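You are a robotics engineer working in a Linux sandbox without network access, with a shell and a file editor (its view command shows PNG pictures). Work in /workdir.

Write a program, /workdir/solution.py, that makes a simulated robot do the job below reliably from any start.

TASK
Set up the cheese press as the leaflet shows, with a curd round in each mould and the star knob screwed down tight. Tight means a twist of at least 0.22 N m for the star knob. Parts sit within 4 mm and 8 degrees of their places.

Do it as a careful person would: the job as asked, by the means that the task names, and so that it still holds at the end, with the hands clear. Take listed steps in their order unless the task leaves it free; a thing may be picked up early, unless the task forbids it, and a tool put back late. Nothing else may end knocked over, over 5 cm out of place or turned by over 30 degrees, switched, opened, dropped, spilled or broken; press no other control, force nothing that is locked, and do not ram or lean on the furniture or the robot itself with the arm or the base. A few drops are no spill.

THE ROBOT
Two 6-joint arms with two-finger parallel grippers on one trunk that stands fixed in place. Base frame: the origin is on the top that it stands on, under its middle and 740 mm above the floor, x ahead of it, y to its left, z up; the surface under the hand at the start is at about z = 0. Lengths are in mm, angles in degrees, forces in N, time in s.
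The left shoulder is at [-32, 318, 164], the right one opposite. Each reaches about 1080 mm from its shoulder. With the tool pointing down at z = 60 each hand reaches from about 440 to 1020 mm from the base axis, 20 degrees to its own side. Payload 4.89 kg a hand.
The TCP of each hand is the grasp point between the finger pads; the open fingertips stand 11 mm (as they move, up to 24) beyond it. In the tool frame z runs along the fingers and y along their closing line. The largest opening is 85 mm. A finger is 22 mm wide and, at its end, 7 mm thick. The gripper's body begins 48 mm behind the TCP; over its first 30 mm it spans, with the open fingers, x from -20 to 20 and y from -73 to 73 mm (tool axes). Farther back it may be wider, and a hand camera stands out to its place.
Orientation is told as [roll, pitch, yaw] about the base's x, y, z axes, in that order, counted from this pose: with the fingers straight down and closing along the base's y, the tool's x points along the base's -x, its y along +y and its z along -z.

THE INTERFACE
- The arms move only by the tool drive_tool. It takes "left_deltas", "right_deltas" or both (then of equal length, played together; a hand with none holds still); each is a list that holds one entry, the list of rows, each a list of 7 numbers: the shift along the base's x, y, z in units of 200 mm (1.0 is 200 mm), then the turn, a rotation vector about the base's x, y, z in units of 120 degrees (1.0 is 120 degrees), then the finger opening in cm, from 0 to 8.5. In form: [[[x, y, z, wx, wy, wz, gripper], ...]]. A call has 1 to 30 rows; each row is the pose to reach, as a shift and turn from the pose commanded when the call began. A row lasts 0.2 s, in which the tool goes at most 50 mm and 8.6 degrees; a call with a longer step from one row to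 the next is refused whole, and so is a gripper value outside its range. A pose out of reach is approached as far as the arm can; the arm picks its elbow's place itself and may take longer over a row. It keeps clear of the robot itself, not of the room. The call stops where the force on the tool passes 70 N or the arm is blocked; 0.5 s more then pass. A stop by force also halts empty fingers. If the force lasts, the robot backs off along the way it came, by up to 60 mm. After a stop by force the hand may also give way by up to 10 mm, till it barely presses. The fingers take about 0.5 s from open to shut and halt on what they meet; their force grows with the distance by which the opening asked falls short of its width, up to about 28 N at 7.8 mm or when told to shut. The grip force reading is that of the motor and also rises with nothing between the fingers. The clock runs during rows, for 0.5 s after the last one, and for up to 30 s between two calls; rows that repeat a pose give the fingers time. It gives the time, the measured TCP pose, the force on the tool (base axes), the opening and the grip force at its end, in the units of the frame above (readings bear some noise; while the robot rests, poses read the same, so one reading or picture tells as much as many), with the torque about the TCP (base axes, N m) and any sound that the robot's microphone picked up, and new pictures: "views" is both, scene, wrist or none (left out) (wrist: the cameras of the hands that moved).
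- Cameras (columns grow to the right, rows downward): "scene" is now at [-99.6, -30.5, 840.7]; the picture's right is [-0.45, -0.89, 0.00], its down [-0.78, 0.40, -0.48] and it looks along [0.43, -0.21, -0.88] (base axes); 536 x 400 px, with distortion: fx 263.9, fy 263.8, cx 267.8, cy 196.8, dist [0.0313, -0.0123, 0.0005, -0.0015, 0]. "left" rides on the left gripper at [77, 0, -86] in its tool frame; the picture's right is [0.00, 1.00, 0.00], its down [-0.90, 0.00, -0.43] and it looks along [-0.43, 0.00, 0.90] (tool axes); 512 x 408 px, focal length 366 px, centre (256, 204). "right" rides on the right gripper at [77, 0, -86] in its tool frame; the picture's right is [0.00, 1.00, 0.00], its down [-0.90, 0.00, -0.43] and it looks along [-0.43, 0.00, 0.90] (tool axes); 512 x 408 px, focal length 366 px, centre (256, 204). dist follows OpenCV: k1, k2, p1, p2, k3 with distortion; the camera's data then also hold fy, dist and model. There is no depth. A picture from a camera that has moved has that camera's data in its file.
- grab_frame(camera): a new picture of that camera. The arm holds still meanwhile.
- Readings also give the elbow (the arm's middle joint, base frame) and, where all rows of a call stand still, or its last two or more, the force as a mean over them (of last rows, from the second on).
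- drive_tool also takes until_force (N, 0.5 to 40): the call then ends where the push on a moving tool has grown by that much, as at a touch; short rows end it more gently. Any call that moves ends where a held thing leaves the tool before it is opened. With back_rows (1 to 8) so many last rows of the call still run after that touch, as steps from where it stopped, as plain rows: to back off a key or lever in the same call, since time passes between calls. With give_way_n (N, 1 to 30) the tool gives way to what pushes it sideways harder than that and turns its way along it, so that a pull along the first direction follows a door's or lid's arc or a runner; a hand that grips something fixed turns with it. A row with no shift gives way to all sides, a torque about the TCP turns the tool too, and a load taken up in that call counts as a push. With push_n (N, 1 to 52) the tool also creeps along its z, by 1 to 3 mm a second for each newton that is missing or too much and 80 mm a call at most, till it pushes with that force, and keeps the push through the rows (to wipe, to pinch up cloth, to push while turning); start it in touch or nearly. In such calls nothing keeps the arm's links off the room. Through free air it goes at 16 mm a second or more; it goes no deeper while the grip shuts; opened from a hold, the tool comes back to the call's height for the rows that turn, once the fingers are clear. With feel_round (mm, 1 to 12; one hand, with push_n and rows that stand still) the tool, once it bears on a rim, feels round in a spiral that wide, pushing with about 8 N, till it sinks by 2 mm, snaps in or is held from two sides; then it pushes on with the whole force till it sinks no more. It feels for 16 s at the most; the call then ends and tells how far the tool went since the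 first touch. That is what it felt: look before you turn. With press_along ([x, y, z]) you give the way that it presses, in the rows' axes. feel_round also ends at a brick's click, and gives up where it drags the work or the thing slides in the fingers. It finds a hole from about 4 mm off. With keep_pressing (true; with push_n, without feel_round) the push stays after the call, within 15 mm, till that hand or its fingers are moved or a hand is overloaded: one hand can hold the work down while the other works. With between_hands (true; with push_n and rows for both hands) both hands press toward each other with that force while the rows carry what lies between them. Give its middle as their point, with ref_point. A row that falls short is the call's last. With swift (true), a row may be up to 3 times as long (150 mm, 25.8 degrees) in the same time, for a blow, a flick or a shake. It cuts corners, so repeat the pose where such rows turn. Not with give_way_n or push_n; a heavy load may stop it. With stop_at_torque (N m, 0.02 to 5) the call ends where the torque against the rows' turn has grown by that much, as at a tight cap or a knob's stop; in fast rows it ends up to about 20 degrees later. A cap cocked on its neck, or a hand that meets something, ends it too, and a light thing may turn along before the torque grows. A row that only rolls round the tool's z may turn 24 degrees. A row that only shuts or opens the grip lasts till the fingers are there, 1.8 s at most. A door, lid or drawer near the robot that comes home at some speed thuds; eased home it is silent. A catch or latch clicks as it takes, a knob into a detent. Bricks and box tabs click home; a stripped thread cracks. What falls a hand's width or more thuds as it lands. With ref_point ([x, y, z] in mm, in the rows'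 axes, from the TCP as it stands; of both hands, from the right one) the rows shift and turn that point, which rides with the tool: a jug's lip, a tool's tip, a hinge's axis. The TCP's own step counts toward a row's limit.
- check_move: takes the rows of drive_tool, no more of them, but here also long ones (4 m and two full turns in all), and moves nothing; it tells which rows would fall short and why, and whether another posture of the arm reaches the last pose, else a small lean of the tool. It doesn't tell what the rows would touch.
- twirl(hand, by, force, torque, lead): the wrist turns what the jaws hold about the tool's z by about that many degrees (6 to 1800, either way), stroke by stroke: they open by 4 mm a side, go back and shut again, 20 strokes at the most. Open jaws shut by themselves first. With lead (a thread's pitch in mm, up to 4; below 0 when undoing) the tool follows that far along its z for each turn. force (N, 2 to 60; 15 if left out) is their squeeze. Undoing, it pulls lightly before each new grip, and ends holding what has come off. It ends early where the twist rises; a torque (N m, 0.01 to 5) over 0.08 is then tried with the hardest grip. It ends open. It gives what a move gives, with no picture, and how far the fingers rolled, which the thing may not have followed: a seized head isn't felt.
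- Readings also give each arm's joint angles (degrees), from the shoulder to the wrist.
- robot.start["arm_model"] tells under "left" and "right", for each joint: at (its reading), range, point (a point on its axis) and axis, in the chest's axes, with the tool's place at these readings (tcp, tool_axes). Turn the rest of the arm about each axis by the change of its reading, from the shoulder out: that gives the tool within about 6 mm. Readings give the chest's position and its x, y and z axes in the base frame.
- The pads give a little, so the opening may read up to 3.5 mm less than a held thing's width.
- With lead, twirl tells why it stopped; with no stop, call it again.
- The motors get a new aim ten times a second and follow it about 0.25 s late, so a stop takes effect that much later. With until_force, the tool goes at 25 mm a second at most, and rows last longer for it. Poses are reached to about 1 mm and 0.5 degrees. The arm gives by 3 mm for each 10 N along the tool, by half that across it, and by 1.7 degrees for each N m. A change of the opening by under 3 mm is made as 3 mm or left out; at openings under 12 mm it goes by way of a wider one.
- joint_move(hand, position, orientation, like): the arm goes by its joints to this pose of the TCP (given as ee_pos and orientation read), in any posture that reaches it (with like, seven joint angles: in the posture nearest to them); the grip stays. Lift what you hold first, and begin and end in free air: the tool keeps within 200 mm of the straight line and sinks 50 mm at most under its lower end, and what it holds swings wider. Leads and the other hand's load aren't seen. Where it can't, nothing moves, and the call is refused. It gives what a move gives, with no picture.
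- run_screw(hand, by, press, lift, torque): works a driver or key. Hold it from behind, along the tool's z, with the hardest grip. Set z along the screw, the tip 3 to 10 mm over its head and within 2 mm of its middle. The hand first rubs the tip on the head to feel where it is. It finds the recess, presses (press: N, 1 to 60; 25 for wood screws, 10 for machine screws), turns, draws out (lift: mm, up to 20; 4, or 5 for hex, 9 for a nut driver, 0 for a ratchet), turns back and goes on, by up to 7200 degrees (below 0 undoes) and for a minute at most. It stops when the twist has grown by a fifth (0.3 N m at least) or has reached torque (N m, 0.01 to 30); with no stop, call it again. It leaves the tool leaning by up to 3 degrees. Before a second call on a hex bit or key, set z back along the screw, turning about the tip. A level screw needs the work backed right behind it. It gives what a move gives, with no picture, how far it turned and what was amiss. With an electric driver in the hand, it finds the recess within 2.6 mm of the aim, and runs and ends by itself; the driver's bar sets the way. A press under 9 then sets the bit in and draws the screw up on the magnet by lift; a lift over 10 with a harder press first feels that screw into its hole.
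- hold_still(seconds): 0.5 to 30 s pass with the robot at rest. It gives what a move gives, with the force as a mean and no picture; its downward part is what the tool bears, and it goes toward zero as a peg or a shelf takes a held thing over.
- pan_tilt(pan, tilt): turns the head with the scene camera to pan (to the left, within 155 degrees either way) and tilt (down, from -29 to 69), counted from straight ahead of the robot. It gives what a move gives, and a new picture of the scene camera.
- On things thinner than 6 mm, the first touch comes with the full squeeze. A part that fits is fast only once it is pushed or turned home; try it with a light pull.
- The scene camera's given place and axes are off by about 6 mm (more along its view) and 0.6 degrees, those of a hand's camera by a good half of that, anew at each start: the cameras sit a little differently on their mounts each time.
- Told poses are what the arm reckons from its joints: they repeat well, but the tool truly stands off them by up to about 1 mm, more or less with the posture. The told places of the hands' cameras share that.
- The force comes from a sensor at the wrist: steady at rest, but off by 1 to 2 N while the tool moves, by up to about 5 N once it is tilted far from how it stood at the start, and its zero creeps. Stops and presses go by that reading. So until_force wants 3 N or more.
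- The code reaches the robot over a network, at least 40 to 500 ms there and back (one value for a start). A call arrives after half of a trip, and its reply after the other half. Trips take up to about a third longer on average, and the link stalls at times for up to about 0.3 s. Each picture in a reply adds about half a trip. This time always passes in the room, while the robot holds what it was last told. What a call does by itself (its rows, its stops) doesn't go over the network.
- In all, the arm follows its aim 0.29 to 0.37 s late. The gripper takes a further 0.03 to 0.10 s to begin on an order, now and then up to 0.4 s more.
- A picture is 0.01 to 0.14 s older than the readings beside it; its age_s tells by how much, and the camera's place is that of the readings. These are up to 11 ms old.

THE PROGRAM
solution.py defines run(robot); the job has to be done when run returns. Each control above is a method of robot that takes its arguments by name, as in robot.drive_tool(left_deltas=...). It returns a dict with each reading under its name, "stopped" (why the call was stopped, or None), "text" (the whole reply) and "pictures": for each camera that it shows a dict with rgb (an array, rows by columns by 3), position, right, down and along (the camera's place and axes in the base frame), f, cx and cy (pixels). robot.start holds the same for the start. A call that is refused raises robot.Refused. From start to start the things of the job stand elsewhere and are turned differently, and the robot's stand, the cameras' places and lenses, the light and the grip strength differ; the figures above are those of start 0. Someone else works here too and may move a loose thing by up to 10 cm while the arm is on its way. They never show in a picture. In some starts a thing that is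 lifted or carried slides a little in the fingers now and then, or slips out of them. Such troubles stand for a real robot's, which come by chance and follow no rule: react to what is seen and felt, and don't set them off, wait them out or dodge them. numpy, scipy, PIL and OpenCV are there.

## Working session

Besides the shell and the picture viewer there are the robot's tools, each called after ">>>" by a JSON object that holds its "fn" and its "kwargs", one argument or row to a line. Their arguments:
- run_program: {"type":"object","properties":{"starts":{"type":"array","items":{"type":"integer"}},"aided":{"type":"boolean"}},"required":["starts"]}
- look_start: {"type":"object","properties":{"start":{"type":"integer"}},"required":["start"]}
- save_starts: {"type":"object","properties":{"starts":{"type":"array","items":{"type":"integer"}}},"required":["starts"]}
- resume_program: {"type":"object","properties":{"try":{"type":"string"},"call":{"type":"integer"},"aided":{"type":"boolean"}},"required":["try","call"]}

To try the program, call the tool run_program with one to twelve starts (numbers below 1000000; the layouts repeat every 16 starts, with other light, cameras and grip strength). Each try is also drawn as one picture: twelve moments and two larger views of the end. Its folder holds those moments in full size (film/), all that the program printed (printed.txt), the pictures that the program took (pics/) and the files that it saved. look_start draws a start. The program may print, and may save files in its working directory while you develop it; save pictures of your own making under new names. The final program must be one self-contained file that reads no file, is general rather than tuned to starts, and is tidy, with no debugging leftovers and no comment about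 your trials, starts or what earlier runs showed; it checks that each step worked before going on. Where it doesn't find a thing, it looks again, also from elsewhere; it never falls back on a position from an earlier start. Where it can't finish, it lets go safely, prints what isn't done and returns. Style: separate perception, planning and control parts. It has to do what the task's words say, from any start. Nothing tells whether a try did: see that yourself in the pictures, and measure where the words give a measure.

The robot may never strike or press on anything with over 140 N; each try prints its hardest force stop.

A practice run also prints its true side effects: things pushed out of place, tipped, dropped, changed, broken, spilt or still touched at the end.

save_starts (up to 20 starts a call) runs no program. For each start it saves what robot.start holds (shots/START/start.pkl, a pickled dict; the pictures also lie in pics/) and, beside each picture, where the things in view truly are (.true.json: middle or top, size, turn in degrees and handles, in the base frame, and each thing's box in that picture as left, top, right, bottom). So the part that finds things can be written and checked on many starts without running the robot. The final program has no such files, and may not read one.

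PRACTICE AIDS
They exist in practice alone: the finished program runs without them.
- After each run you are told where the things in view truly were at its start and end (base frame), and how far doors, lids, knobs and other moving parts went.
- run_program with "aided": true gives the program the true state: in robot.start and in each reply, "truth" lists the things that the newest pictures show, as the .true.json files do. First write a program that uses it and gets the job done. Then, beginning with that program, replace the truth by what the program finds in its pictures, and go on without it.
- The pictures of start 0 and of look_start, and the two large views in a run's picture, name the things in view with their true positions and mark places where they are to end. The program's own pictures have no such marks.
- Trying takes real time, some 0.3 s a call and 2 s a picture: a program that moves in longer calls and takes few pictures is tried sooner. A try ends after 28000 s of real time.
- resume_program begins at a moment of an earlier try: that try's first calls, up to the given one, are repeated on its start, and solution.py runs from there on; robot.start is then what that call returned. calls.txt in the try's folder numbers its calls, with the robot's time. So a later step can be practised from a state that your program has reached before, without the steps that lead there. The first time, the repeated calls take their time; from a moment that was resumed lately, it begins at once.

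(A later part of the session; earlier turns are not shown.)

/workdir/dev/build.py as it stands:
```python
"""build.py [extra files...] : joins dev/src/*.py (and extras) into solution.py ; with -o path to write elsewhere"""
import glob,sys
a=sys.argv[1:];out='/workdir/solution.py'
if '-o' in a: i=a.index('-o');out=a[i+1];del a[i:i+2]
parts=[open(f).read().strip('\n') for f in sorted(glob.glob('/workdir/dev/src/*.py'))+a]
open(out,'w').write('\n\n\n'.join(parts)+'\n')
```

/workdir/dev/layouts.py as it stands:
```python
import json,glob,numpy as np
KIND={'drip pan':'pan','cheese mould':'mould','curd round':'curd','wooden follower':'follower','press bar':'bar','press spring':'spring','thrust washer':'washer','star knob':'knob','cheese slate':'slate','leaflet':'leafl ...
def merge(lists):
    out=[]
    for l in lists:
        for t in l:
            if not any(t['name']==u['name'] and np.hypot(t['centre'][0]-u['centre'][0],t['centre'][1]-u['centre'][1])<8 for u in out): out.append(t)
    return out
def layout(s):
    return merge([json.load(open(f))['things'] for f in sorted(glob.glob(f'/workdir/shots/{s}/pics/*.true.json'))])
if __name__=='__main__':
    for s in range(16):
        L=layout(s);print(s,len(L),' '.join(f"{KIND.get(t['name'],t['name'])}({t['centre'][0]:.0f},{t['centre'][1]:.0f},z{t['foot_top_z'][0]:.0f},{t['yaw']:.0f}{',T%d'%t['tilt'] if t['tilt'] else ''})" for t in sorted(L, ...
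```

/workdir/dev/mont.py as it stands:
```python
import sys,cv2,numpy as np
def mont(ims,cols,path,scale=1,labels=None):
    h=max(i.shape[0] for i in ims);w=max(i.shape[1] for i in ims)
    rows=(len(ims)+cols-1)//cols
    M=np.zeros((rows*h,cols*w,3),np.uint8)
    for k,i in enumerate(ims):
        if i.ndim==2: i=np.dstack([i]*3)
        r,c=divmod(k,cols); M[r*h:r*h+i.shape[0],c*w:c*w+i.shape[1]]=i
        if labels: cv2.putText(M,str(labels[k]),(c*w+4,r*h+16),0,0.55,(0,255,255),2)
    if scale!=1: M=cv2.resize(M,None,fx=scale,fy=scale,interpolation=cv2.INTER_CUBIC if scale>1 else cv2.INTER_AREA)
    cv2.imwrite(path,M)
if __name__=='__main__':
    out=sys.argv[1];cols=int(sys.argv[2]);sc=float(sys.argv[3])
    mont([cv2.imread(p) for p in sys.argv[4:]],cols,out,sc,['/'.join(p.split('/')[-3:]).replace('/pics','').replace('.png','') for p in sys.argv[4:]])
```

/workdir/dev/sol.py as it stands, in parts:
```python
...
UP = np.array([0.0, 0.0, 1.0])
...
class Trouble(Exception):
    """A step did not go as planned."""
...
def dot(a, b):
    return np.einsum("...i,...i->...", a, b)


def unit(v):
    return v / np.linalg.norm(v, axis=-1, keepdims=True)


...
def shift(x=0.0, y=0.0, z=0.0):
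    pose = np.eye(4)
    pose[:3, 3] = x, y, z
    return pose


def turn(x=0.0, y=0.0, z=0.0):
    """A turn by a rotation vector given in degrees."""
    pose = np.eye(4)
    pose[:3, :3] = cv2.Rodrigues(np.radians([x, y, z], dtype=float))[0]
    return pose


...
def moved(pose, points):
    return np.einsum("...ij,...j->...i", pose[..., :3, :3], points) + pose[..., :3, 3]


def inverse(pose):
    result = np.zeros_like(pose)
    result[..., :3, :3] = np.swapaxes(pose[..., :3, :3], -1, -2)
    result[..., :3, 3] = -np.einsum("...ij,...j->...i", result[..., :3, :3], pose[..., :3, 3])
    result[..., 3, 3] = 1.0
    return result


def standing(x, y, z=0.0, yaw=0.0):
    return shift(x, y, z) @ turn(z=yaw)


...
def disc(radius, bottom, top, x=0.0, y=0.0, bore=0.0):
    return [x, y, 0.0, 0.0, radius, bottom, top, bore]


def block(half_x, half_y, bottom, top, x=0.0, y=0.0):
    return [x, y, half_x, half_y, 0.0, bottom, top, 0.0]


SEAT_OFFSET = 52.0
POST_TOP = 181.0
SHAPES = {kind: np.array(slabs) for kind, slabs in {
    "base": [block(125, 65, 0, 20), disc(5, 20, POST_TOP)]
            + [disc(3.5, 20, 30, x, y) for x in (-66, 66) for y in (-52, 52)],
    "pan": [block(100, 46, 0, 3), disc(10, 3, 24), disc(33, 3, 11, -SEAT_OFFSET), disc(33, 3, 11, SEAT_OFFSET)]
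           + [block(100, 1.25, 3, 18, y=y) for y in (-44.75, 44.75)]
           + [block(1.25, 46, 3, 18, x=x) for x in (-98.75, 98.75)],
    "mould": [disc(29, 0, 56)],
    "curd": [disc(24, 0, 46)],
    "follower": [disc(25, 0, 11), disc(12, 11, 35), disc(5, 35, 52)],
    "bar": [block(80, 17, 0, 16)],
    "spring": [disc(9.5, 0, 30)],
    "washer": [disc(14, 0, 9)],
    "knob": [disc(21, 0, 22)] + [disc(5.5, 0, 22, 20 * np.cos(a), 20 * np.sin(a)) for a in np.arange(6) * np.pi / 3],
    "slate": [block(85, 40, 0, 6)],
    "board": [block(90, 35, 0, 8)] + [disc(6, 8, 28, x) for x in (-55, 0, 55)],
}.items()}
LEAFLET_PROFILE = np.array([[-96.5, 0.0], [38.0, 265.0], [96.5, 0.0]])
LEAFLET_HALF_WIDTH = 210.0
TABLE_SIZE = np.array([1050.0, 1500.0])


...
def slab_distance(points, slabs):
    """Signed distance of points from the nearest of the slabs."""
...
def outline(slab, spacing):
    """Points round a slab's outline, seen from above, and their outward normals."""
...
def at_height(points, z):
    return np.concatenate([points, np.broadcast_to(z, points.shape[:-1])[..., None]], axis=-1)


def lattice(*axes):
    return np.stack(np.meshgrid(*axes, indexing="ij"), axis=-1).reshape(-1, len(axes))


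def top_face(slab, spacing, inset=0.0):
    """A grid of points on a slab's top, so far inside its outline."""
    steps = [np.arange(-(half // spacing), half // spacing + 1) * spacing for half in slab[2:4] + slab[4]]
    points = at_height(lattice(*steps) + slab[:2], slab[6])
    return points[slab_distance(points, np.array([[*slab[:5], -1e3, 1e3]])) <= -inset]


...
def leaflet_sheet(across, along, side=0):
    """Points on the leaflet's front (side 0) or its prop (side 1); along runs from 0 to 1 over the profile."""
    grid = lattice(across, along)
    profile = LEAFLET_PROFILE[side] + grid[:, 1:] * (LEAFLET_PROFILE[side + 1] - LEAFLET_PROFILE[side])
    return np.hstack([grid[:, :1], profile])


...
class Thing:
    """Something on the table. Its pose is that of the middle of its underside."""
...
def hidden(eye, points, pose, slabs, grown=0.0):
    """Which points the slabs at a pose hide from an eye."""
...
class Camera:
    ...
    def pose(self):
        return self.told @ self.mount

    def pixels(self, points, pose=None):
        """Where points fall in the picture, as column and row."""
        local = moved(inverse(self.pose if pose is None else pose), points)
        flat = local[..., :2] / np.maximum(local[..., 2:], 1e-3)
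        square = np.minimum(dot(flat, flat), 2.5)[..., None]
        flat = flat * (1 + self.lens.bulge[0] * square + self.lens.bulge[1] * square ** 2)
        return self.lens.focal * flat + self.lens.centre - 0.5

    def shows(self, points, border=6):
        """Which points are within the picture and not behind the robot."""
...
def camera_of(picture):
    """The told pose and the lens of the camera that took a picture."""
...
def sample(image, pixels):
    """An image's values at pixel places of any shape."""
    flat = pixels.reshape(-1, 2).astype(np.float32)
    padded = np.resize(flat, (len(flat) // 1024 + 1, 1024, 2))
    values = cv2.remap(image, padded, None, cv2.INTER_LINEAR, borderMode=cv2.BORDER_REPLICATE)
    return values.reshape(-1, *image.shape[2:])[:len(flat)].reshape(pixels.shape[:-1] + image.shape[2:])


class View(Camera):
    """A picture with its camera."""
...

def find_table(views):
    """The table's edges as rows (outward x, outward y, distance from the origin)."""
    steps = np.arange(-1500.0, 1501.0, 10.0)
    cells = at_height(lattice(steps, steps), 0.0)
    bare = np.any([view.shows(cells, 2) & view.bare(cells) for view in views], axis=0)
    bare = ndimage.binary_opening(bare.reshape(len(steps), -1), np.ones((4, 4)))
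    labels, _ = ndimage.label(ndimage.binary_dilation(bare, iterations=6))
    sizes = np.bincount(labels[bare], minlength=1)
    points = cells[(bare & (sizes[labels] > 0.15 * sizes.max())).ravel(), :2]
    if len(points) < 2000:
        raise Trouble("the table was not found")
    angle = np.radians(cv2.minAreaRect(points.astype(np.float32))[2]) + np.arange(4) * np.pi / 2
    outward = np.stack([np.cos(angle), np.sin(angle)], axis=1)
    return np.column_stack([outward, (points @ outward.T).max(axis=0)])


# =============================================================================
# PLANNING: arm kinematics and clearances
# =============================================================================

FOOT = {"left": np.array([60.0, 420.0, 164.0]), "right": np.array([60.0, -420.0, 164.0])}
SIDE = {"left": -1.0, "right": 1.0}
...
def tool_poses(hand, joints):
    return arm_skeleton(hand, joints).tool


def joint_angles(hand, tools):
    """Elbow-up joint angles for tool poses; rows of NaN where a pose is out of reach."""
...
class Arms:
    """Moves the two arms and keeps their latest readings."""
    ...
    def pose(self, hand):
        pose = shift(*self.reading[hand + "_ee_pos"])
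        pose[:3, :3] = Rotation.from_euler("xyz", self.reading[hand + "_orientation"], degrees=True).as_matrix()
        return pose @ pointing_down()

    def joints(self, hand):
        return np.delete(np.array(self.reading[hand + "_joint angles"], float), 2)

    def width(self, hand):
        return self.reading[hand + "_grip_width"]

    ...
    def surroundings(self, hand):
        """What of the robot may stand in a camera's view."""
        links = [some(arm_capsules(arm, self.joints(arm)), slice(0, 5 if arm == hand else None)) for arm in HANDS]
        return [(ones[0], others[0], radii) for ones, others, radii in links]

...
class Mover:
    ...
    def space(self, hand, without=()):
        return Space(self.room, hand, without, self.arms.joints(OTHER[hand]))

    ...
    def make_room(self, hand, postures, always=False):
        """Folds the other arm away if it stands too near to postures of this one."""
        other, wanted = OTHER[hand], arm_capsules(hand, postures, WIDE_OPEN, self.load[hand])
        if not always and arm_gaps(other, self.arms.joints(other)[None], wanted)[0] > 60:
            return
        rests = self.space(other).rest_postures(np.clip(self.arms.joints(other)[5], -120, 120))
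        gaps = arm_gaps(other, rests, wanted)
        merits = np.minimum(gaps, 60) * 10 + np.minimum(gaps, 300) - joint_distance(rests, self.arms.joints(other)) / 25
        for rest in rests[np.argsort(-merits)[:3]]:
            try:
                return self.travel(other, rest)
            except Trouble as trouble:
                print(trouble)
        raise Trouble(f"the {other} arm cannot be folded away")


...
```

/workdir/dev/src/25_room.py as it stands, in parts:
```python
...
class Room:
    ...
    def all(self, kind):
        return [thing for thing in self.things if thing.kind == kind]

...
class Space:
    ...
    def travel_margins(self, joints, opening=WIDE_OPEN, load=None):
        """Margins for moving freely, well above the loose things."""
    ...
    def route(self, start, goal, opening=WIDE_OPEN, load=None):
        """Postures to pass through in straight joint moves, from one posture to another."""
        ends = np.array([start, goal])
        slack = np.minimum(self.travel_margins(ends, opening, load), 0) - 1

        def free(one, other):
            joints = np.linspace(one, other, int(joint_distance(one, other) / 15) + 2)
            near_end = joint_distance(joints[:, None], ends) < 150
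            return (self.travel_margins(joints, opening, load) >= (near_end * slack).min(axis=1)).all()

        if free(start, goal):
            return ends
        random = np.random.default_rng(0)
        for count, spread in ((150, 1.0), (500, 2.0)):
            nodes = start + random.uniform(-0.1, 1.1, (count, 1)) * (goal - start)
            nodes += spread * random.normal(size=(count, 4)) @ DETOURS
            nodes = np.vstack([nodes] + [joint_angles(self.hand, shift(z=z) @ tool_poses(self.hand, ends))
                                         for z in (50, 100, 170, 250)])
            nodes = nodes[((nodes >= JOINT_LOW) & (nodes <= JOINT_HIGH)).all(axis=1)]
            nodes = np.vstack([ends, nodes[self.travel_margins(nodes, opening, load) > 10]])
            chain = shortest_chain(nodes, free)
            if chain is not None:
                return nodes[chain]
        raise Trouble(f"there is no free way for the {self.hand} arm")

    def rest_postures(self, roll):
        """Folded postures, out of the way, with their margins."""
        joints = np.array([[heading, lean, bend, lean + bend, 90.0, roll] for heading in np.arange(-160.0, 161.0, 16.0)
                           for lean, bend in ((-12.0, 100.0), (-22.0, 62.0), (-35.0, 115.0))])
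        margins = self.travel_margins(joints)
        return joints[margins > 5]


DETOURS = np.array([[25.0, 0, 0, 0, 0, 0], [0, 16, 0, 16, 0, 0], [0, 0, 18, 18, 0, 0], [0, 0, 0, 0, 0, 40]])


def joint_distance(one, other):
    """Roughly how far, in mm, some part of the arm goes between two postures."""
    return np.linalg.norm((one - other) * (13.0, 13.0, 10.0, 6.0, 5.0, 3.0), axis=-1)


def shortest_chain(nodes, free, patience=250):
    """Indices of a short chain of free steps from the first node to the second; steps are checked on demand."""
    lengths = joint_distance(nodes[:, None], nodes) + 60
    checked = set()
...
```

View /workdir/view/a.png

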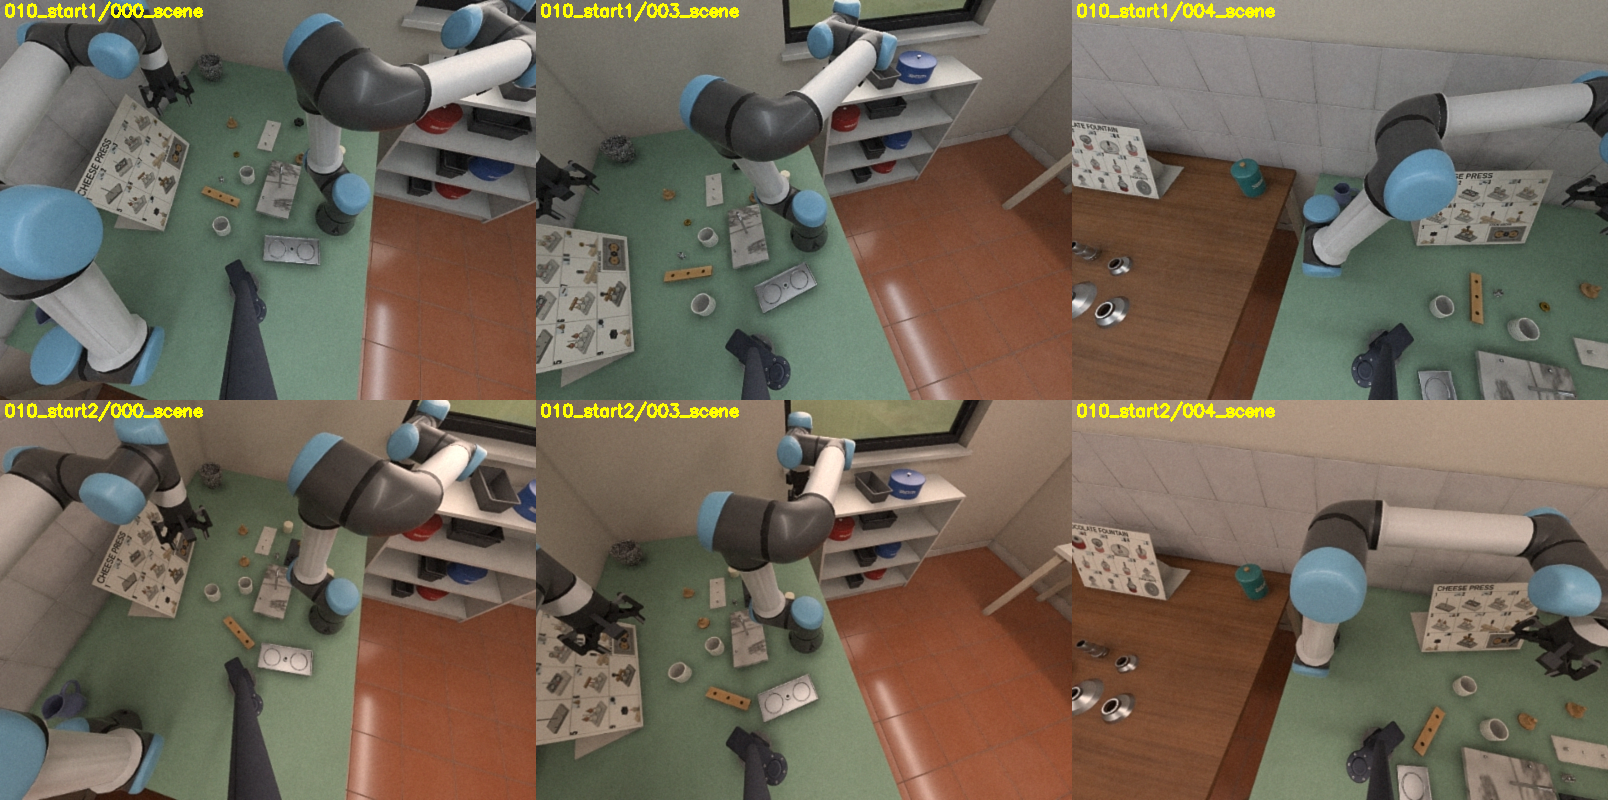

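View /workdir/view/b.png

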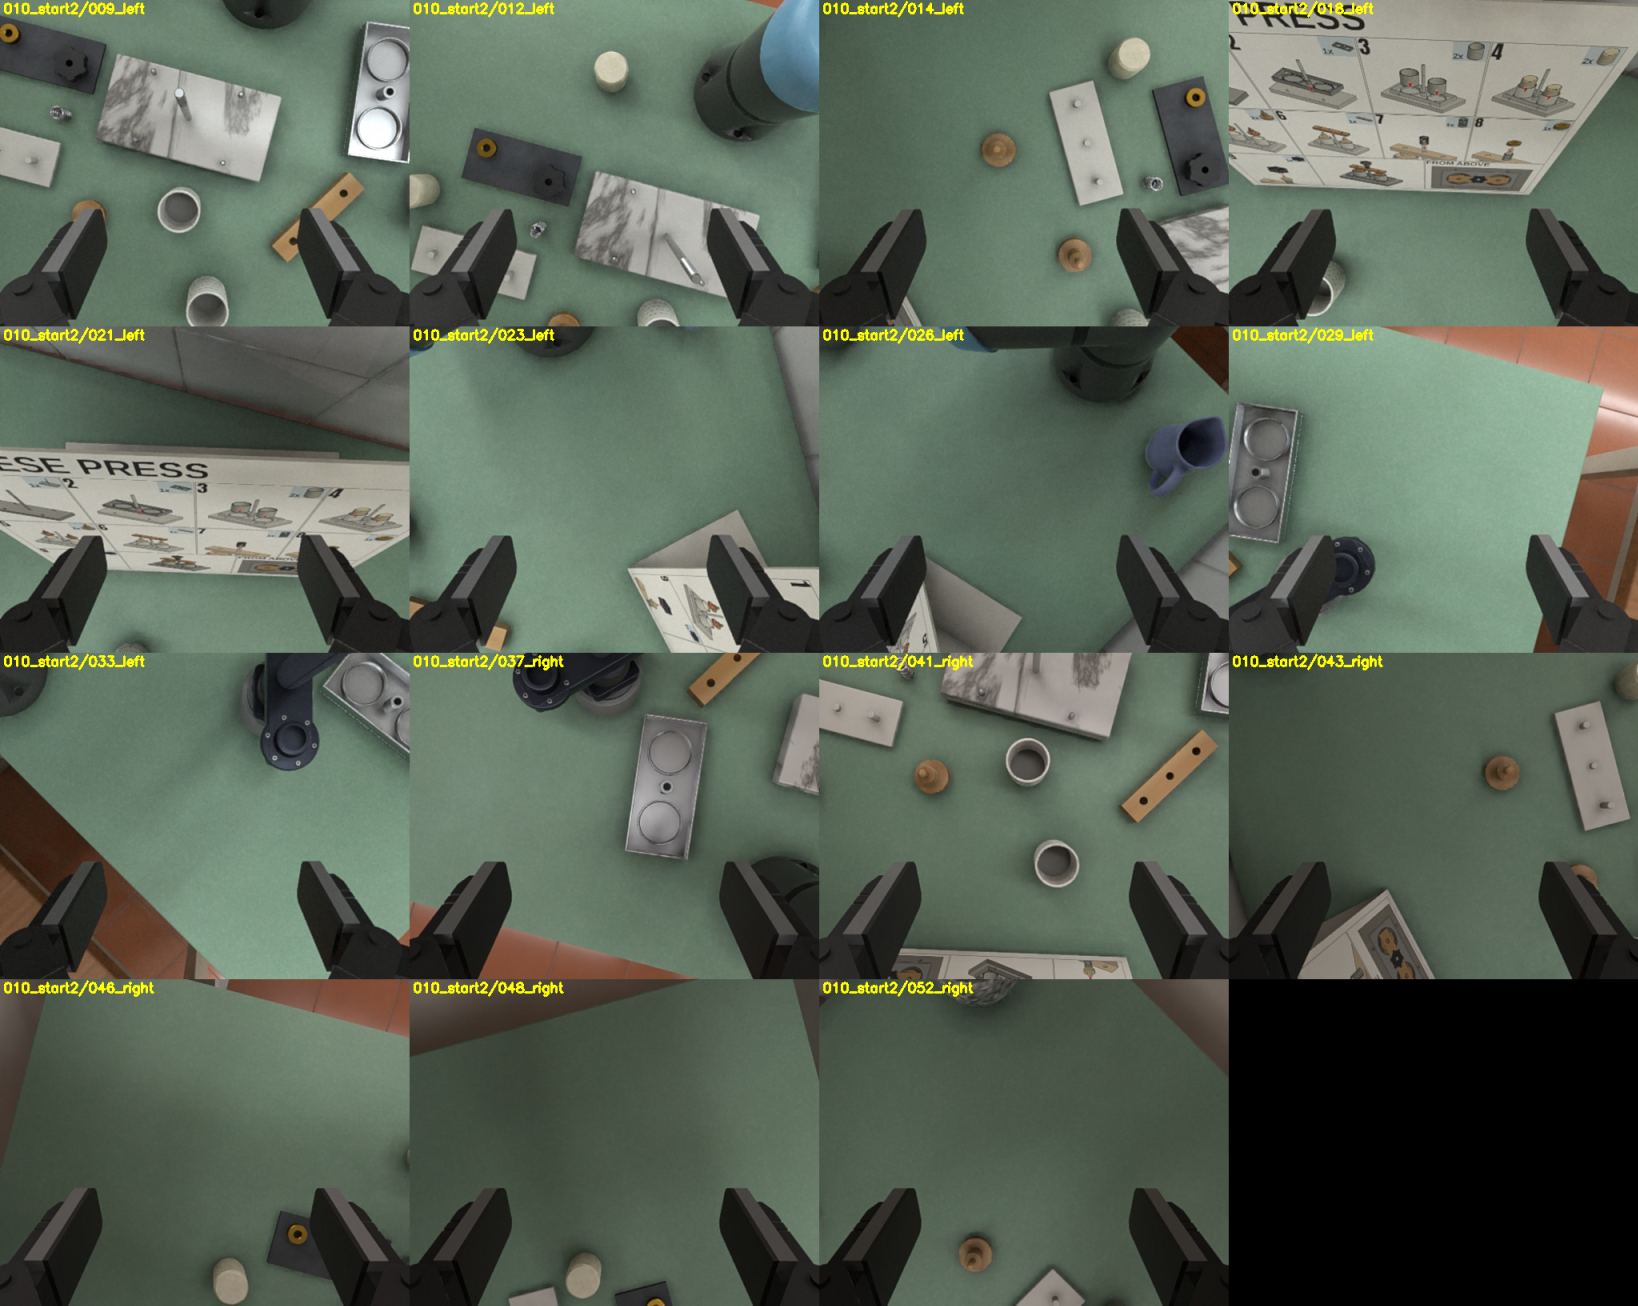

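```bash
cd /workdir; python3 - <<'E'
p='/workdir/dev/src/10_view.py';s=open(p).read()
a=s.index("def find_table")
s=s[:a]+'''def find_table(views):
    """The table's edges as rows (outward x, outward y, distance from the origin)."""
    steps = np.arange(-1500.0, 1501.0, 10.0)
    cells = lattice(steps, steps)
    shown = [view.shows(at_height(cells, 0.0), 2) for view in views]
    bare = np.any([seen & view.bare(at_height(cells, 0.0)) for view, seen in zip(views, shown)], axis=0)
    foreign = cells[np.any(shown, axis=0) & ~bare]
    bare = ndimage.binary_opening(bare.reshape(len(steps), -1), np.ones((4, 4)))
    labels, _ = ndimage.label(ndimage.binary_dilation(bare, iterations=6))
    sizes = np.bincount(labels[bare], minlength=1)
    table = cells[(bare & (sizes[labels] > 0.15 * sizes.max())).ravel()]
    if len(table) < 2000:
        raise Trouble("the table was not found")

    def edges_at(degrees):
        angles = np.radians(degrees + 90.0 * np.arange(4))
        outward = np.stack([np.cos(angles), np.sin(angles)], axis=1)
        return np.column_stack([outward, (table @ outward.T).max(axis=0)])

    return min(map(edges_at, range(90)), key=lambda edges: (foreign @ edges[:, :2].T < edges[:, 2]).all(axis=1).sum())
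'''
open(p,'w').write(s)

p='/workdir/dev/src/25_room.py';s=open(p).read()
s=s.replace('''        random = np.random.default_rng(0)
        for count, spread in ((150, 1.0), (500, 2.0)):
            nodes = start + random.uniform(-0.1, 1.1, (count, 1)) * (goal - start)
            nodes += spread * random.normal(size=(count, 4)) @ DETOURS
            nodes = np.vstack([nodes] + [joint_angles(self.hand, shift(z=z) @ tool_poses(self.hand, ends))
                                         for z in (50, 100, 170, 250)])
''','''        random = np.random.default_rng()
        raised = [joint_angles(self.hand, shift(z=z) @ tool_poses(self.hand, ends)) for z in (50, 100, 170, 250)]
        folds = folded(np.linspace(start[0], goal[0], 5), np.linspace(start[5], goal[5], 3))
        for count, spread in ((120, 1.0), (300, 1.5), (500, 2.5)):
            nodes = start + random.uniform(-0.1, 1.1, (count, 1)) * (goal - start)
            nodes = np.vstack([nodes + spread * random.normal(size=(count, 4)) @ DETOURS, folds, *raised])
''')
a=s.index("    def rest_postures");b=s.index("def joint_distance")
s=s[:a]+'''
DETOURS = np.array([[25.0, 0, 0, 0, 0, 0], [0, 16, 0, 16, 0, 0], [0, 0, 18, 18, 0, 0], [0, 0, 0, 0, 0, 40]])


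def folded(headings, rolls):
    """Postures with the hand drawn in and high, pointing down."""
    return np.array([[heading, lean, bend, lean + bend, 90.0, roll] for heading in headings for roll in rolls
                     for lean, bend in ((-12.0, 100.0), (-22.0, 62.0), (-24.0, 90.0), (-35.0, 115.0))])


'''+s[b:]
open(p,'w').write(s)
p='/workdir/dev/src/45_moves.py';s=open(p).read()
s=s.replace('''        rests = self.space(other).rest_postures(np.clip(self.arms.joints(other)[5], -120, 120))
''','''        rests = folded(np.arange(-160.0, 161.0, 16.0), [np.clip(self.arms.joints(other)[5], -120, 120)])
        rests = rests[self.space(other).travel_margins(rests) > 5]
''')
open(p,'w').write(s)
E
cat > dev/data.py <<'E'
"""loads logged pictures as Views"""
import pickle,glob,cv2,numpy as np
from layouts import KIND,merge
class _R: Refused=Exception
def load(S,path):
    out=[]
    for l in pickle.load(open(path,'rb')):
        r=_R();r.start=l['reading'];a=S.Arms(r)
        for cam,p in l['picture'].items():
            if l['tag']=='scene' and cam!='scene': continue
            p=dict(p);p['rgb']=cv2.imdecode(p['rgb'],1)
            v=S.View(p,capsules=a.surroundings(None)) if cam=='scene' else S.View(p,tool=a.pose(cam),opening=a.width(cam),capsules=a.surroundings(cam))
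            v.cam=cam;v.tag=l['tag'];v.truth=l['reading'].get('truth',[]);v.raw=p['rgb'];v.reading=l['reading'];v.extra=l.get('extra');out.append(v)
    return out
def true_thing(S,t):
    k=KIND.get(t['name'])
    if k is None: return None
    return S.Thing(k,S.standing(*t['centre'][:2],t['foot_top_z'][0],t['yaw']))
def surveys():
    return {int(p.split('start')[1].split('/')[0]):p for p in sorted(glob.glob('/workdir/runs/009_*/log.pkl')+glob.glob('/workdir/runs/010_*/log.pkl'))}
E
python3 dev/build.py -o dev/sol.py; cd dev; cat > t2.py <<'E'
import sol as S,data,numpy as np
for s,p in sorted(data.surveys().items()):
    V=data.load(S,p);e=S.find_table([v for v in V if v.cam=='scene'])
    L=data.merge([v.truth for v in V])
    print(s,[(round(np.degrees(np.arctan2(x[1],x[0]))),round(x[2])) for x in e],len(L),[(t['name'],t['centre'],t['size']) for t in L if t['name'] not in data.KIND],[(t['name'],t['tilt']) for t in L if t['tilt']])
E
python3 t2.py
```

```text
0 [(45, 665), (135, 346), (-135, 389), (-45, 1131)] 17 [('milk jug', [229.0, 505.0, 50.0], [115.0, 75.0, 100.0]), ('mortar', [1070.0, -337.0, 45.0], [130.0, 127.0, 90.0])] []
1 [(46, 653), (136, 349), (-134, 395), (-44, 1165)] 12 [] [('curd round', 10)]
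2 [(45, 693), (135, 361), (-135, 382), (-45, 1153)] 17 [('milk jug', [229.0, 505.0, 50.0], [115.0, 75.0, 100.0]), ('mortar', [1070.0, -337.0, 45.0], [130.0, 127.0, 90.0])] []
3 [(46, 715), (136, 384), (-134, 377), (-44, 1100)] 15 [] [('press spring', 90)]
4 [(45, 679), (135, 339), (-135, 396), (-45, 1167)] 17 [('milk jug', [229.0, 505.0, 50.0], [115.0, 75.0, 100.0]), ('mortar', [1071.0, -337.0, 45.0], [130.0, 127.0, 90.0])] []
5 [(44, 715), (134, 506), (-136, 347), (-46, 1017)] 17 [('mortar', [1000.0, -195.0, 45.0], [130.0, 127.0, 90.0]), ('milk jug', [158.0, 646.0, 50.0], [115.0, 75.0, 100.0])] []
6 [(44, 676), (134, 356), (-136, 391), (-46, 1181)] 17 [('milk jug', [229.0, 505.0, 50.0], [115.0, 75.0, 100.0]), ('mortar', [1071.0, -337.0, 45.0], [130.0, 127.0, 90.0])] [('curd round', 10)]
7 [(45, 721), (135, 396), (-135, 361), (-45, 1117)] 16 [('milk jug', [229.0, 576.0, 50.0], [115.0, 75.0, 100.0])] []
8 [(0, 900), (90, 790), (180, 150), (-90, 690)] 17 [('mortar', [769.0, -545.0, 45.0], [130.0, 127.0, 90.0]), ('milk jug', [769.0, 645.0, 50.0], [115.0, 75.0, 100.0])] []
9 [(45, 721), (135, 389), (-135, 346), (-45, 1103)] 16 [('milk jug', [229.0, 576.0, 50.0], [115.0, 75.0, 100.0])] [('curd round', 12)]
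10 [(0, 900), (90, 690), (180, 150), (-90, 780)] 17 [('milk jug', [769.0, 545.0, 50.0], [115.0, 75.0, 100.0]), ('mortar', [769.0, -645.0, 45.0], [130.0, 127.0, 90.0])] [('curd round', 12)]
11 [(0, 880), (90, 760), (180, 190), (-90, 750)] 17 [('mortar', [719.0, -595.0, 45.0], [130.0, 127.0, 90.0]), ('milk jug', [719.0, 595.0, 50.0], [115.0, 75.0, 100.0])] []
12 [(45, 714), (135, 382), (-135, 354), (-45, 1103)] 16 [('milk jug', [229.0, 576.0, 50.0], [115.0, 75.0, 100.0])] []
13 [(45, 665), (135, 346), (-135, 396), (-45, 1160)] 17 [('milk jug', [229.0, 505.0, 50.0], [115.0, 75.0, 100.0]), ('mortar', [1070.0, -337.0, 45.0], [130.0, 127.0, 90.0])] [('curd round', 13)]
14 [(0, 920), (90, 710), (180, 150), (-90, 790)] 17 [('milk jug', [769.0, 545.0, 50.0], [115.0, 75.0, 100.0]), ('mortar', [769.0, -645.0, 45.0], [130.0, 127.0, 90.0])] [('press spring', 90), ('curd round', 10)]
15 [(45, 735), (135, 410), (-135, 339), (-45, 1110)] 17 [('milk jug', [229.0, 576.0, 50.0], [115.0, 75.0, 100.0]), ('mortar', [1071.0, -266.0, 45.0], [130.0, 127.0, 90.0])] []
```

```bash
cd /workdir/dev; cat > t4.py <<'E'
import sol as S,data,numpy as np,collections,cv2
C=collections.defaultdict(list)
for s,p in sorted(data.surveys().items()):
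    V=[v for v in data.load(S,p) if v.cam!='scene']
    L=data.merge([v.truth for v in V])
    T=[data.true_thing(S,t) for t in L if t['name'] in data.KIND and not t['tilt'] and t['name']!='leaflet']
    for v in V:
        if v.table is None: print('no table',s);continue
        for t in T:
            sl=S.SHAPES[t.kind];P=S.moved(t.pose,S.top_face(sl[0],4,4))
            if t.kind=='mould': a=np.arange(30)*.21;P=S.moved(t.pose,np.c_[27.5*np.cos(a),27.5*np.sin(a),56+0*a])
            if t.kind=='washer': a=np.arange(30)*.21;P=S.moved(t.pose,np.c_[10*np.cos(a),10*np.sin(a),9+0*a])
            m=v.shows(P)
            for u in T:
                if u is not t: m&=~S.hidden(v.pose[:3,3],P,u.pose,S.SHAPES[u.kind],2)
            if m.mean()>.5: C[t.kind].append(np.median(S.sample(v.colours,v.pixels(P[m])),axis=0))
        for t in L:
            if t['name']=='leaflet':
                P=S.moved(data.true_thing(S,t).pose,S.leaflet_sheet(np.linspace(-190,190,20),np.linspace(.1,.9,20)));m=v.shows(P)
                if m.mean()>.2: C['leaflet'].append(np.median(S.sample(v.colours,v.pixels(P[m])),axis=0))
        b=np.linalg.norm(v.colours[...,:2],axis=-1)<.13
        C['table-lo'].append(np.percentile(v.colours[b],2,axis=0));C['table-hi'].append(np.percentile(v.colours[b],98,axis=0));C['abs'].append(v.table)
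np.set_printoptions(precision=2,suppress=True)
for k,c in C.items():
    c=np.array(c);print(f'{k:9}',len(c),'min',c.min(0),'med',np.median(c,0),'max',c.max(0))
E
python3 t4.py
```

```text
pan       32 min [ 0.16  0.11 -0.55] med [0.18 0.14 0.13] max [0.21 0.17 0.62]
mould     55 min [ 0.13  0.04 -0.25] med [0.18 0.09 0.1 ] max [0.2  0.11 0.47]
curd      54 min [ 0.2  -0.01  0.2 ] med [0.22 0.03 0.47] max [0.23 0.05 0.71]
follower  77 min [ 0.37 -0.26 -0.42] med [ 0.4  -0.18 -0.2 ] max [ 0.43 -0.11  0.  ]
bar       31 min [ 0.37 -0.26 -0.15] med [ 0.42 -0.22 -0.03] max [ 0.44 -0.17  0.11]
spring    27 min [ 0.    0.07 -0.99] med [ 0.16  0.13 -0.3 ] max [0.19 0.17 0.28]
knob      35 min [ 0.16  0.13 -1.28] med [ 0.18  0.15 -0.82] max [ 0.2   0.19 -0.5 ]
base      36 min [0.19 0.1  0.11] med [0.2  0.11 0.24] max [0.21 0.13 0.39]
slate     36 min [ 0.15  0.16 -0.82] med [ 0.16  0.18 -0.6 ] max [ 0.17  0.2  -0.33]
table-lo  188 min [-0.04 -0.07 -1.33] med [-0.02 -0.03 -0.9 ] max [-0.01 -0.01 -0.28]
table-hi  188 min [0.02 0.02 0.08] med [0.08 0.04 0.18] max [0.11 0.07 0.4 ]
abs       188 min [-0.27 -0.2   4.24] med [-0.2  -0.14  4.71] max [-0.13 -0.05  5.12]
washer    34 min [ 0.25 -0.9  -0.83] med [ 0.4  -0.7  -0.31] max [ 0.46 -0.02  0.49]
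board     25 min [0.19 0.07 0.25] med [0.2  0.11 0.4 ] max [0.21 0.12 0.5 ]
leaflet   38 min [0.19 0.08 0.03] med [0.19 0.09 0.34] max [0.2  0.11 0.63]
```

```bash
cd /workdir; cat > dev/src/12_fit.py <<'E'
# =============================================================================
# PERCEPTION: fitting the things' edges to pictures
# =============================================================================

def fixed_edges(slabs, spacing):
    """Points and tangents along the rims of slabs, without the stretches that lie in another slab."""
    points, tangents = [], []
    for slab in slabs:
        rims = [(*outline(slab, spacing), slab[6], -0.3), (*outline(slab, spacing), slab[5], 0.3)]
        if slab[7]:
            ring, outward = outline(disc(slab[7], 0, 0, *slab[:2]), spacing)
            rims.append((ring, -outward, slab[6], -0.3))
        for ring, outward, z, inward in rims:
            beside = at_height(ring + 0.4 * outward, z + inward)
            bare = ~inside(beside, slabs) & ~inside(at_height(ring - 0.4 * outward, z - inward), slabs)
            points.append(at_height(ring, z)[bare])
            tangents.append(at_height(outward[:, ::-1] * (-1, 1), 0.0)[bare])
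    return np.vstack(points), np.vstack(tangents)


def inside(points, slabs):
    """Which points lie in the material of slabs."""
    return np.any([(slab_distance(points, slab[None]) < 0)
                   & (np.linalg.norm(points[:, :2] - slab[:2], axis=1) >= slab[7]) for slab in slabs], axis=0)


def silhouettes(slabs, eye, spacing):
    """Points up both sides of the round slabs, as seen from an eye."""
    points = [np.zeros((0, 3))]
    for x, y, _, _, radius, bottom, top, _ in slabs[slabs[:, 4] > 0]:
        distance, bearing = np.hypot(eye[0] - x, eye[1] - y), np.arctan2(eye[1] - y, eye[0] - x)
        if distance > 1.3 * radius:
            for angle in bearing + np.array([-1, 1]) * np.arccos(radius / distance):
                points.append(lattice([x + radius * np.cos(angle)], [y + radius * np.sin(angle)],
                                      np.arange(bottom + 1.5, top - 1.4, spacing)))
    points = np.vstack(points)
    return points, np.tile(UP, (len(points), 1))


EDGES = {kind: fixed_edges(slabs, EDGE_SPACING[kind]) for kind, slabs in SHAPES.items()}


def visible_edges(view, thing, others=()):
    """The points and tangents, in the thing's own frame, of its edges that a view should show."""
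    eye, slabs = view.pose[:3, 3], SHAPES[thing.kind]
    sides = silhouettes(slabs, moved(inverse(thing.pose), eye), EDGE_SPACING[thing.kind])
    points, tangents = (np.vstack(pair) for pair in zip(EDGES[thing.kind], sides))
    placed = moved(thing.pose, points)
    seen = view.shows(placed) & ~hidden(eye, placed, thing.pose, slabs, -0.15)
    for other in others:
        if other is not thing and other.kind in SHAPES:
            flat = thing.pose[2, 3] > other.pose[2, 3] + 1.5
            seen[seen] = ~hidden(eye, placed[seen] + 0.5 * UP, other.pose, SHAPES[other.kind], 0.0 if flat else 1.0)
    return points[seen], tangents[seen]


def image_normals(view, points, tangents):
    """The pixels of edge points, and the directions across the edges in the picture."""
    pixels = view.pixels(points)
    along = view.pixels(points + 0.1 * tangents) - pixels
    return pixels, unit(along[..., ::-1] * (1, -1) + 1e-9)


def edge_offsets(view, pixels, normals, reach):
    """How far along each normal the picture's nearest clear edge lies, and how much it can be trusted."""
    steps = np.arange(-reach - 1.5, reach + 1.6, 0.5)
    lines = pixels[:, None] + steps[:, None] * normals[:, None]
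    sideways = normals[:, None, ::-1] * (1, -1)
    profiles = np.mean([sample(view.rgb, lines + aside * sideways) for aside in (-1.2, 0, 1.2)], axis=0)
    level = profiles.mean(axis=(1, 2))[:, None] + 25
    slopes = np.linalg.norm(profiles[:, 2:] - profiles[:, :-2], axis=-1) / level
    before, here, after = slopes[:, :-2], slopes[:, 1:-1], slopes[:, 2:]
    places = steps[2:-2] + 0.25 * (before - after) / np.minimum(before - 2 * here + after, -1e-6)
    trust = np.where((here >= before) & (here > after), here ** 2 / (here ** 2 + 0.05 ** 2), 0.0)
    best = np.argmax(trust * np.sqrt(here) * np.exp(-2 * (places.clip(-99, 99) / reach) ** 2), axis=1)
    rows = np.arange(len(pixels))
    return places[rows, best].clip(-reach - 1, reach + 1), trust[rows, best]


def nudge(change):
    return shift(*change[:3]) @ turn(*change[3:])


def edge_equations(view, thing, edges, reach):
    """Weighted offsets of a thing's edges in a view, and how they answer to nudges of the thing and of the camera."""
    points, tangents = edges
    pixels, normals = image_normals(view, moved(thing.pose, points), tangents @ thing.pose[:3, :3].T)
    offsets, trust = edge_offsets(view, pixels, normals, reach)
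    to_camera = inverse(view.pose) @ thing.pose
    local = moved(to_camera, points)
    pull = view.lens.focal / local[:, 2:] * np.column_stack([normals, -dot(normals, local[:, :2]) / local[:, 2]])
    own = pull @ to_camera[:3, :3]
    by_thing = np.hstack([own, np.radians(np.cross(points, own))])
    by_camera = -np.hstack([pull, np.radians(np.cross(local, pull))])
    weights = trust / (1 + (offsets / (0.25 * reach + 0.1)) ** 2) * INDEPENDENT_EDGES / (len(points) + 40) / 0.5 ** 2
    root = np.sqrt(weights)[:, None]
    return offsets * root[:, 0], by_thing * root, by_camera * root, trust * (np.abs(offsets) < 1.3)


INDEPENDENT_EDGES = 40.0


def fit(things, spreads, views, others=(), reaches=(5, 3, 3, 2, 2, 2), mount_spread=None):
    """Moves things until their edges lie on those in the views, and with a mount spread the camera on its hand too.

    Spreads tell how far each of a pose's three shifts and three turns may be off.
    Gives, per thing, the share of its edges that was found.
    """
    stiffness = 1 / np.concatenate([*spreads, np.full(6, 1e-4) if mount_spread is None else mount_spread]) ** 2
    change, starts, mount = np.zeros(len(stiffness)), [thing.pose for thing in things], views[0].mount
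    for count, reach in enumerate(reaches):
        if count % 3 == 0:
            edges = [[visible_edges(view, thing, others) for view in views] for thing in things]
        matrix, vector, found = np.diag(stiffness), -stiffness * change, [[np.zeros(0)] for _ in things]
        for index, thing in enumerate(things):
            columns = np.r_[6 * index:6 * index + 6, len(change) - 6:len(change)]
            for view, seen in zip(views, edges[index]):
                if len(seen[0]) >= 8:
                    offsets, *slopes, hits = edge_equations(view, thing, seen, reach)
                    slopes = np.hstack(slopes)
                    matrix[np.ix_(columns, columns)] += slopes.T @ slopes
                    vector[columns] += slopes.T @ offsets
                    found[index].append(hits)
        change += np.linalg.solve(matrix, vector)
        for thing, start, own in zip(things, starts, change.reshape(-1, 6)):
            thing.pose = start @ nudge(own)
        if mount_spread is not None:
            for view in views:
                view.mount = mount @ nudge(change[-6:])
    return [np.concatenate(hits).sum() / (len(np.concatenate(hits)) + 8) for hits in found]
E
python3 - <<'E'
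p='/workdir/dev/src/05_shapes.py';s=open(p).read()
a=s.index('SHAPES = {');b=s.index("LEAFLET_PROFILE =")
s=s[:a]+'''SHAPES = {kind: np.array(slabs) for kind, slabs in {
    "base": [block(125, 65, 0, 20), disc(5, 20, POST_TOP)]
            + [disc(3.5, 20, 30, x, y) for x in (-66, 66) for y in (-52, 52)],
    "pan": [block(99, 45, 0, 3), disc(10, 3, 24, bore=5.5)]
           + [disc(33, 3, 11, x, bore=30) for x in (-SEAT_OFFSET, SEAT_OFFSET)]
           + [block(100, 1.25, 0, 18, y=y) for y in (-44.75, 44.75)]
           + [block(1.25, 46, 0, 18, x=x) for x in (-98.75, 98.75)],
    "mould": [disc(29, 0, 56, bore=26), disc(28, 0, 3)],
    "curd": [disc(24, 0, 46)],
    "follower": [disc(25, 0, 11), disc(12, 11, 35), disc(5, 35, 52)],
    "bar": [block(80, 17, 0, 16)],
    "spring": [disc(9.5, 0, 30, bore=7.7)],
    "washer": [disc(14, 0, 9, bore=5.5)],
    "knob": [disc(21, 0, 22, bore=5.25)]
            + [disc(5.5, 0, 22, 20 * np.cos(a), 20 * np.sin(a)) for a in np.arange(6) * np.pi / 3],
    "slate": [block(85, 40, 0, 6)],
    "board": [block(90, 35, 0, 8)] + [disc(6, 8, 28, x) for x in (-55, 0, 55)],
}.items()}
EDGE_SPACING = {kind: float(np.clip((slabs[:, 2] + slabs[:, 4]).max() / 12, 1.2, 4.0)) for kind, slabs in SHAPES.items()}
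'''+s[b:]
open(p,'w').write(s)
E
cat > dev/show.py <<'E'
import cv2,numpy as np,json
def fileview(S,path,opening=None):
    d=json.load(open(path.replace('.png','.json')));d['rgb']=cv2.imread(path)[...,::-1].copy()
    cam,_=S.camera_of(d)
    M=np.eye(4);M[:3,:3]=S.Rotation.from_matrix(np.array([[0,1,0],[-0.9026,0,-0.4305],[-0.4305,0,0.9026]]).T).as_matrix();M[:3,3]=[77,0,-86]
    v=S.View(d,tool=cam@S.inverse(M),opening=opening or 85.);v.raw=d['rgb'];return v
def overlay(S,v,things,others=(),zoom=4,pad=12,box=None,size=None,dots=True):
    P=[v.pixels(S.moved(t.pose,S.visible_edges(v,t,others)[0])) for t in things]
    A=np.vstack(P)
    if box is None:
        if not len(A): return np.zeros((50,50,3),np.uint8)
        box=(*np.maximum(A.min(0)-pad,0).astype(int),*(A.max(0)+pad).astype(int))
    x0,y0,x1,y1=box
    im=v.raw[y0:y1,x0:x1,::-1]
    if size: zoom=size/max(im.shape[:2])
    im=cv2.resize(im,None,fx=zoom,fy=zoom,interpolation=cv2.INTER_CUBIC)
    im=np.clip(255*(im/255.)**0.75*1.1,0,255).astype(np.uint8)
    if dots:
      for p in A: cv2.circle(im,tuple((((p-(x0,y0)+.5)*zoom-.5)*16).astype(int)),14,(0,0,255),-1,cv2.LINE_AA,4)
    return im
E
python3 dev/build.py -o dev/sol.py; python3 dev/mont.py view/a.png 6 0.55 $(ls runs/00[2456]*/pics/*{left,right}.png | grep -v /000_)
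```

```text
(no output)
```

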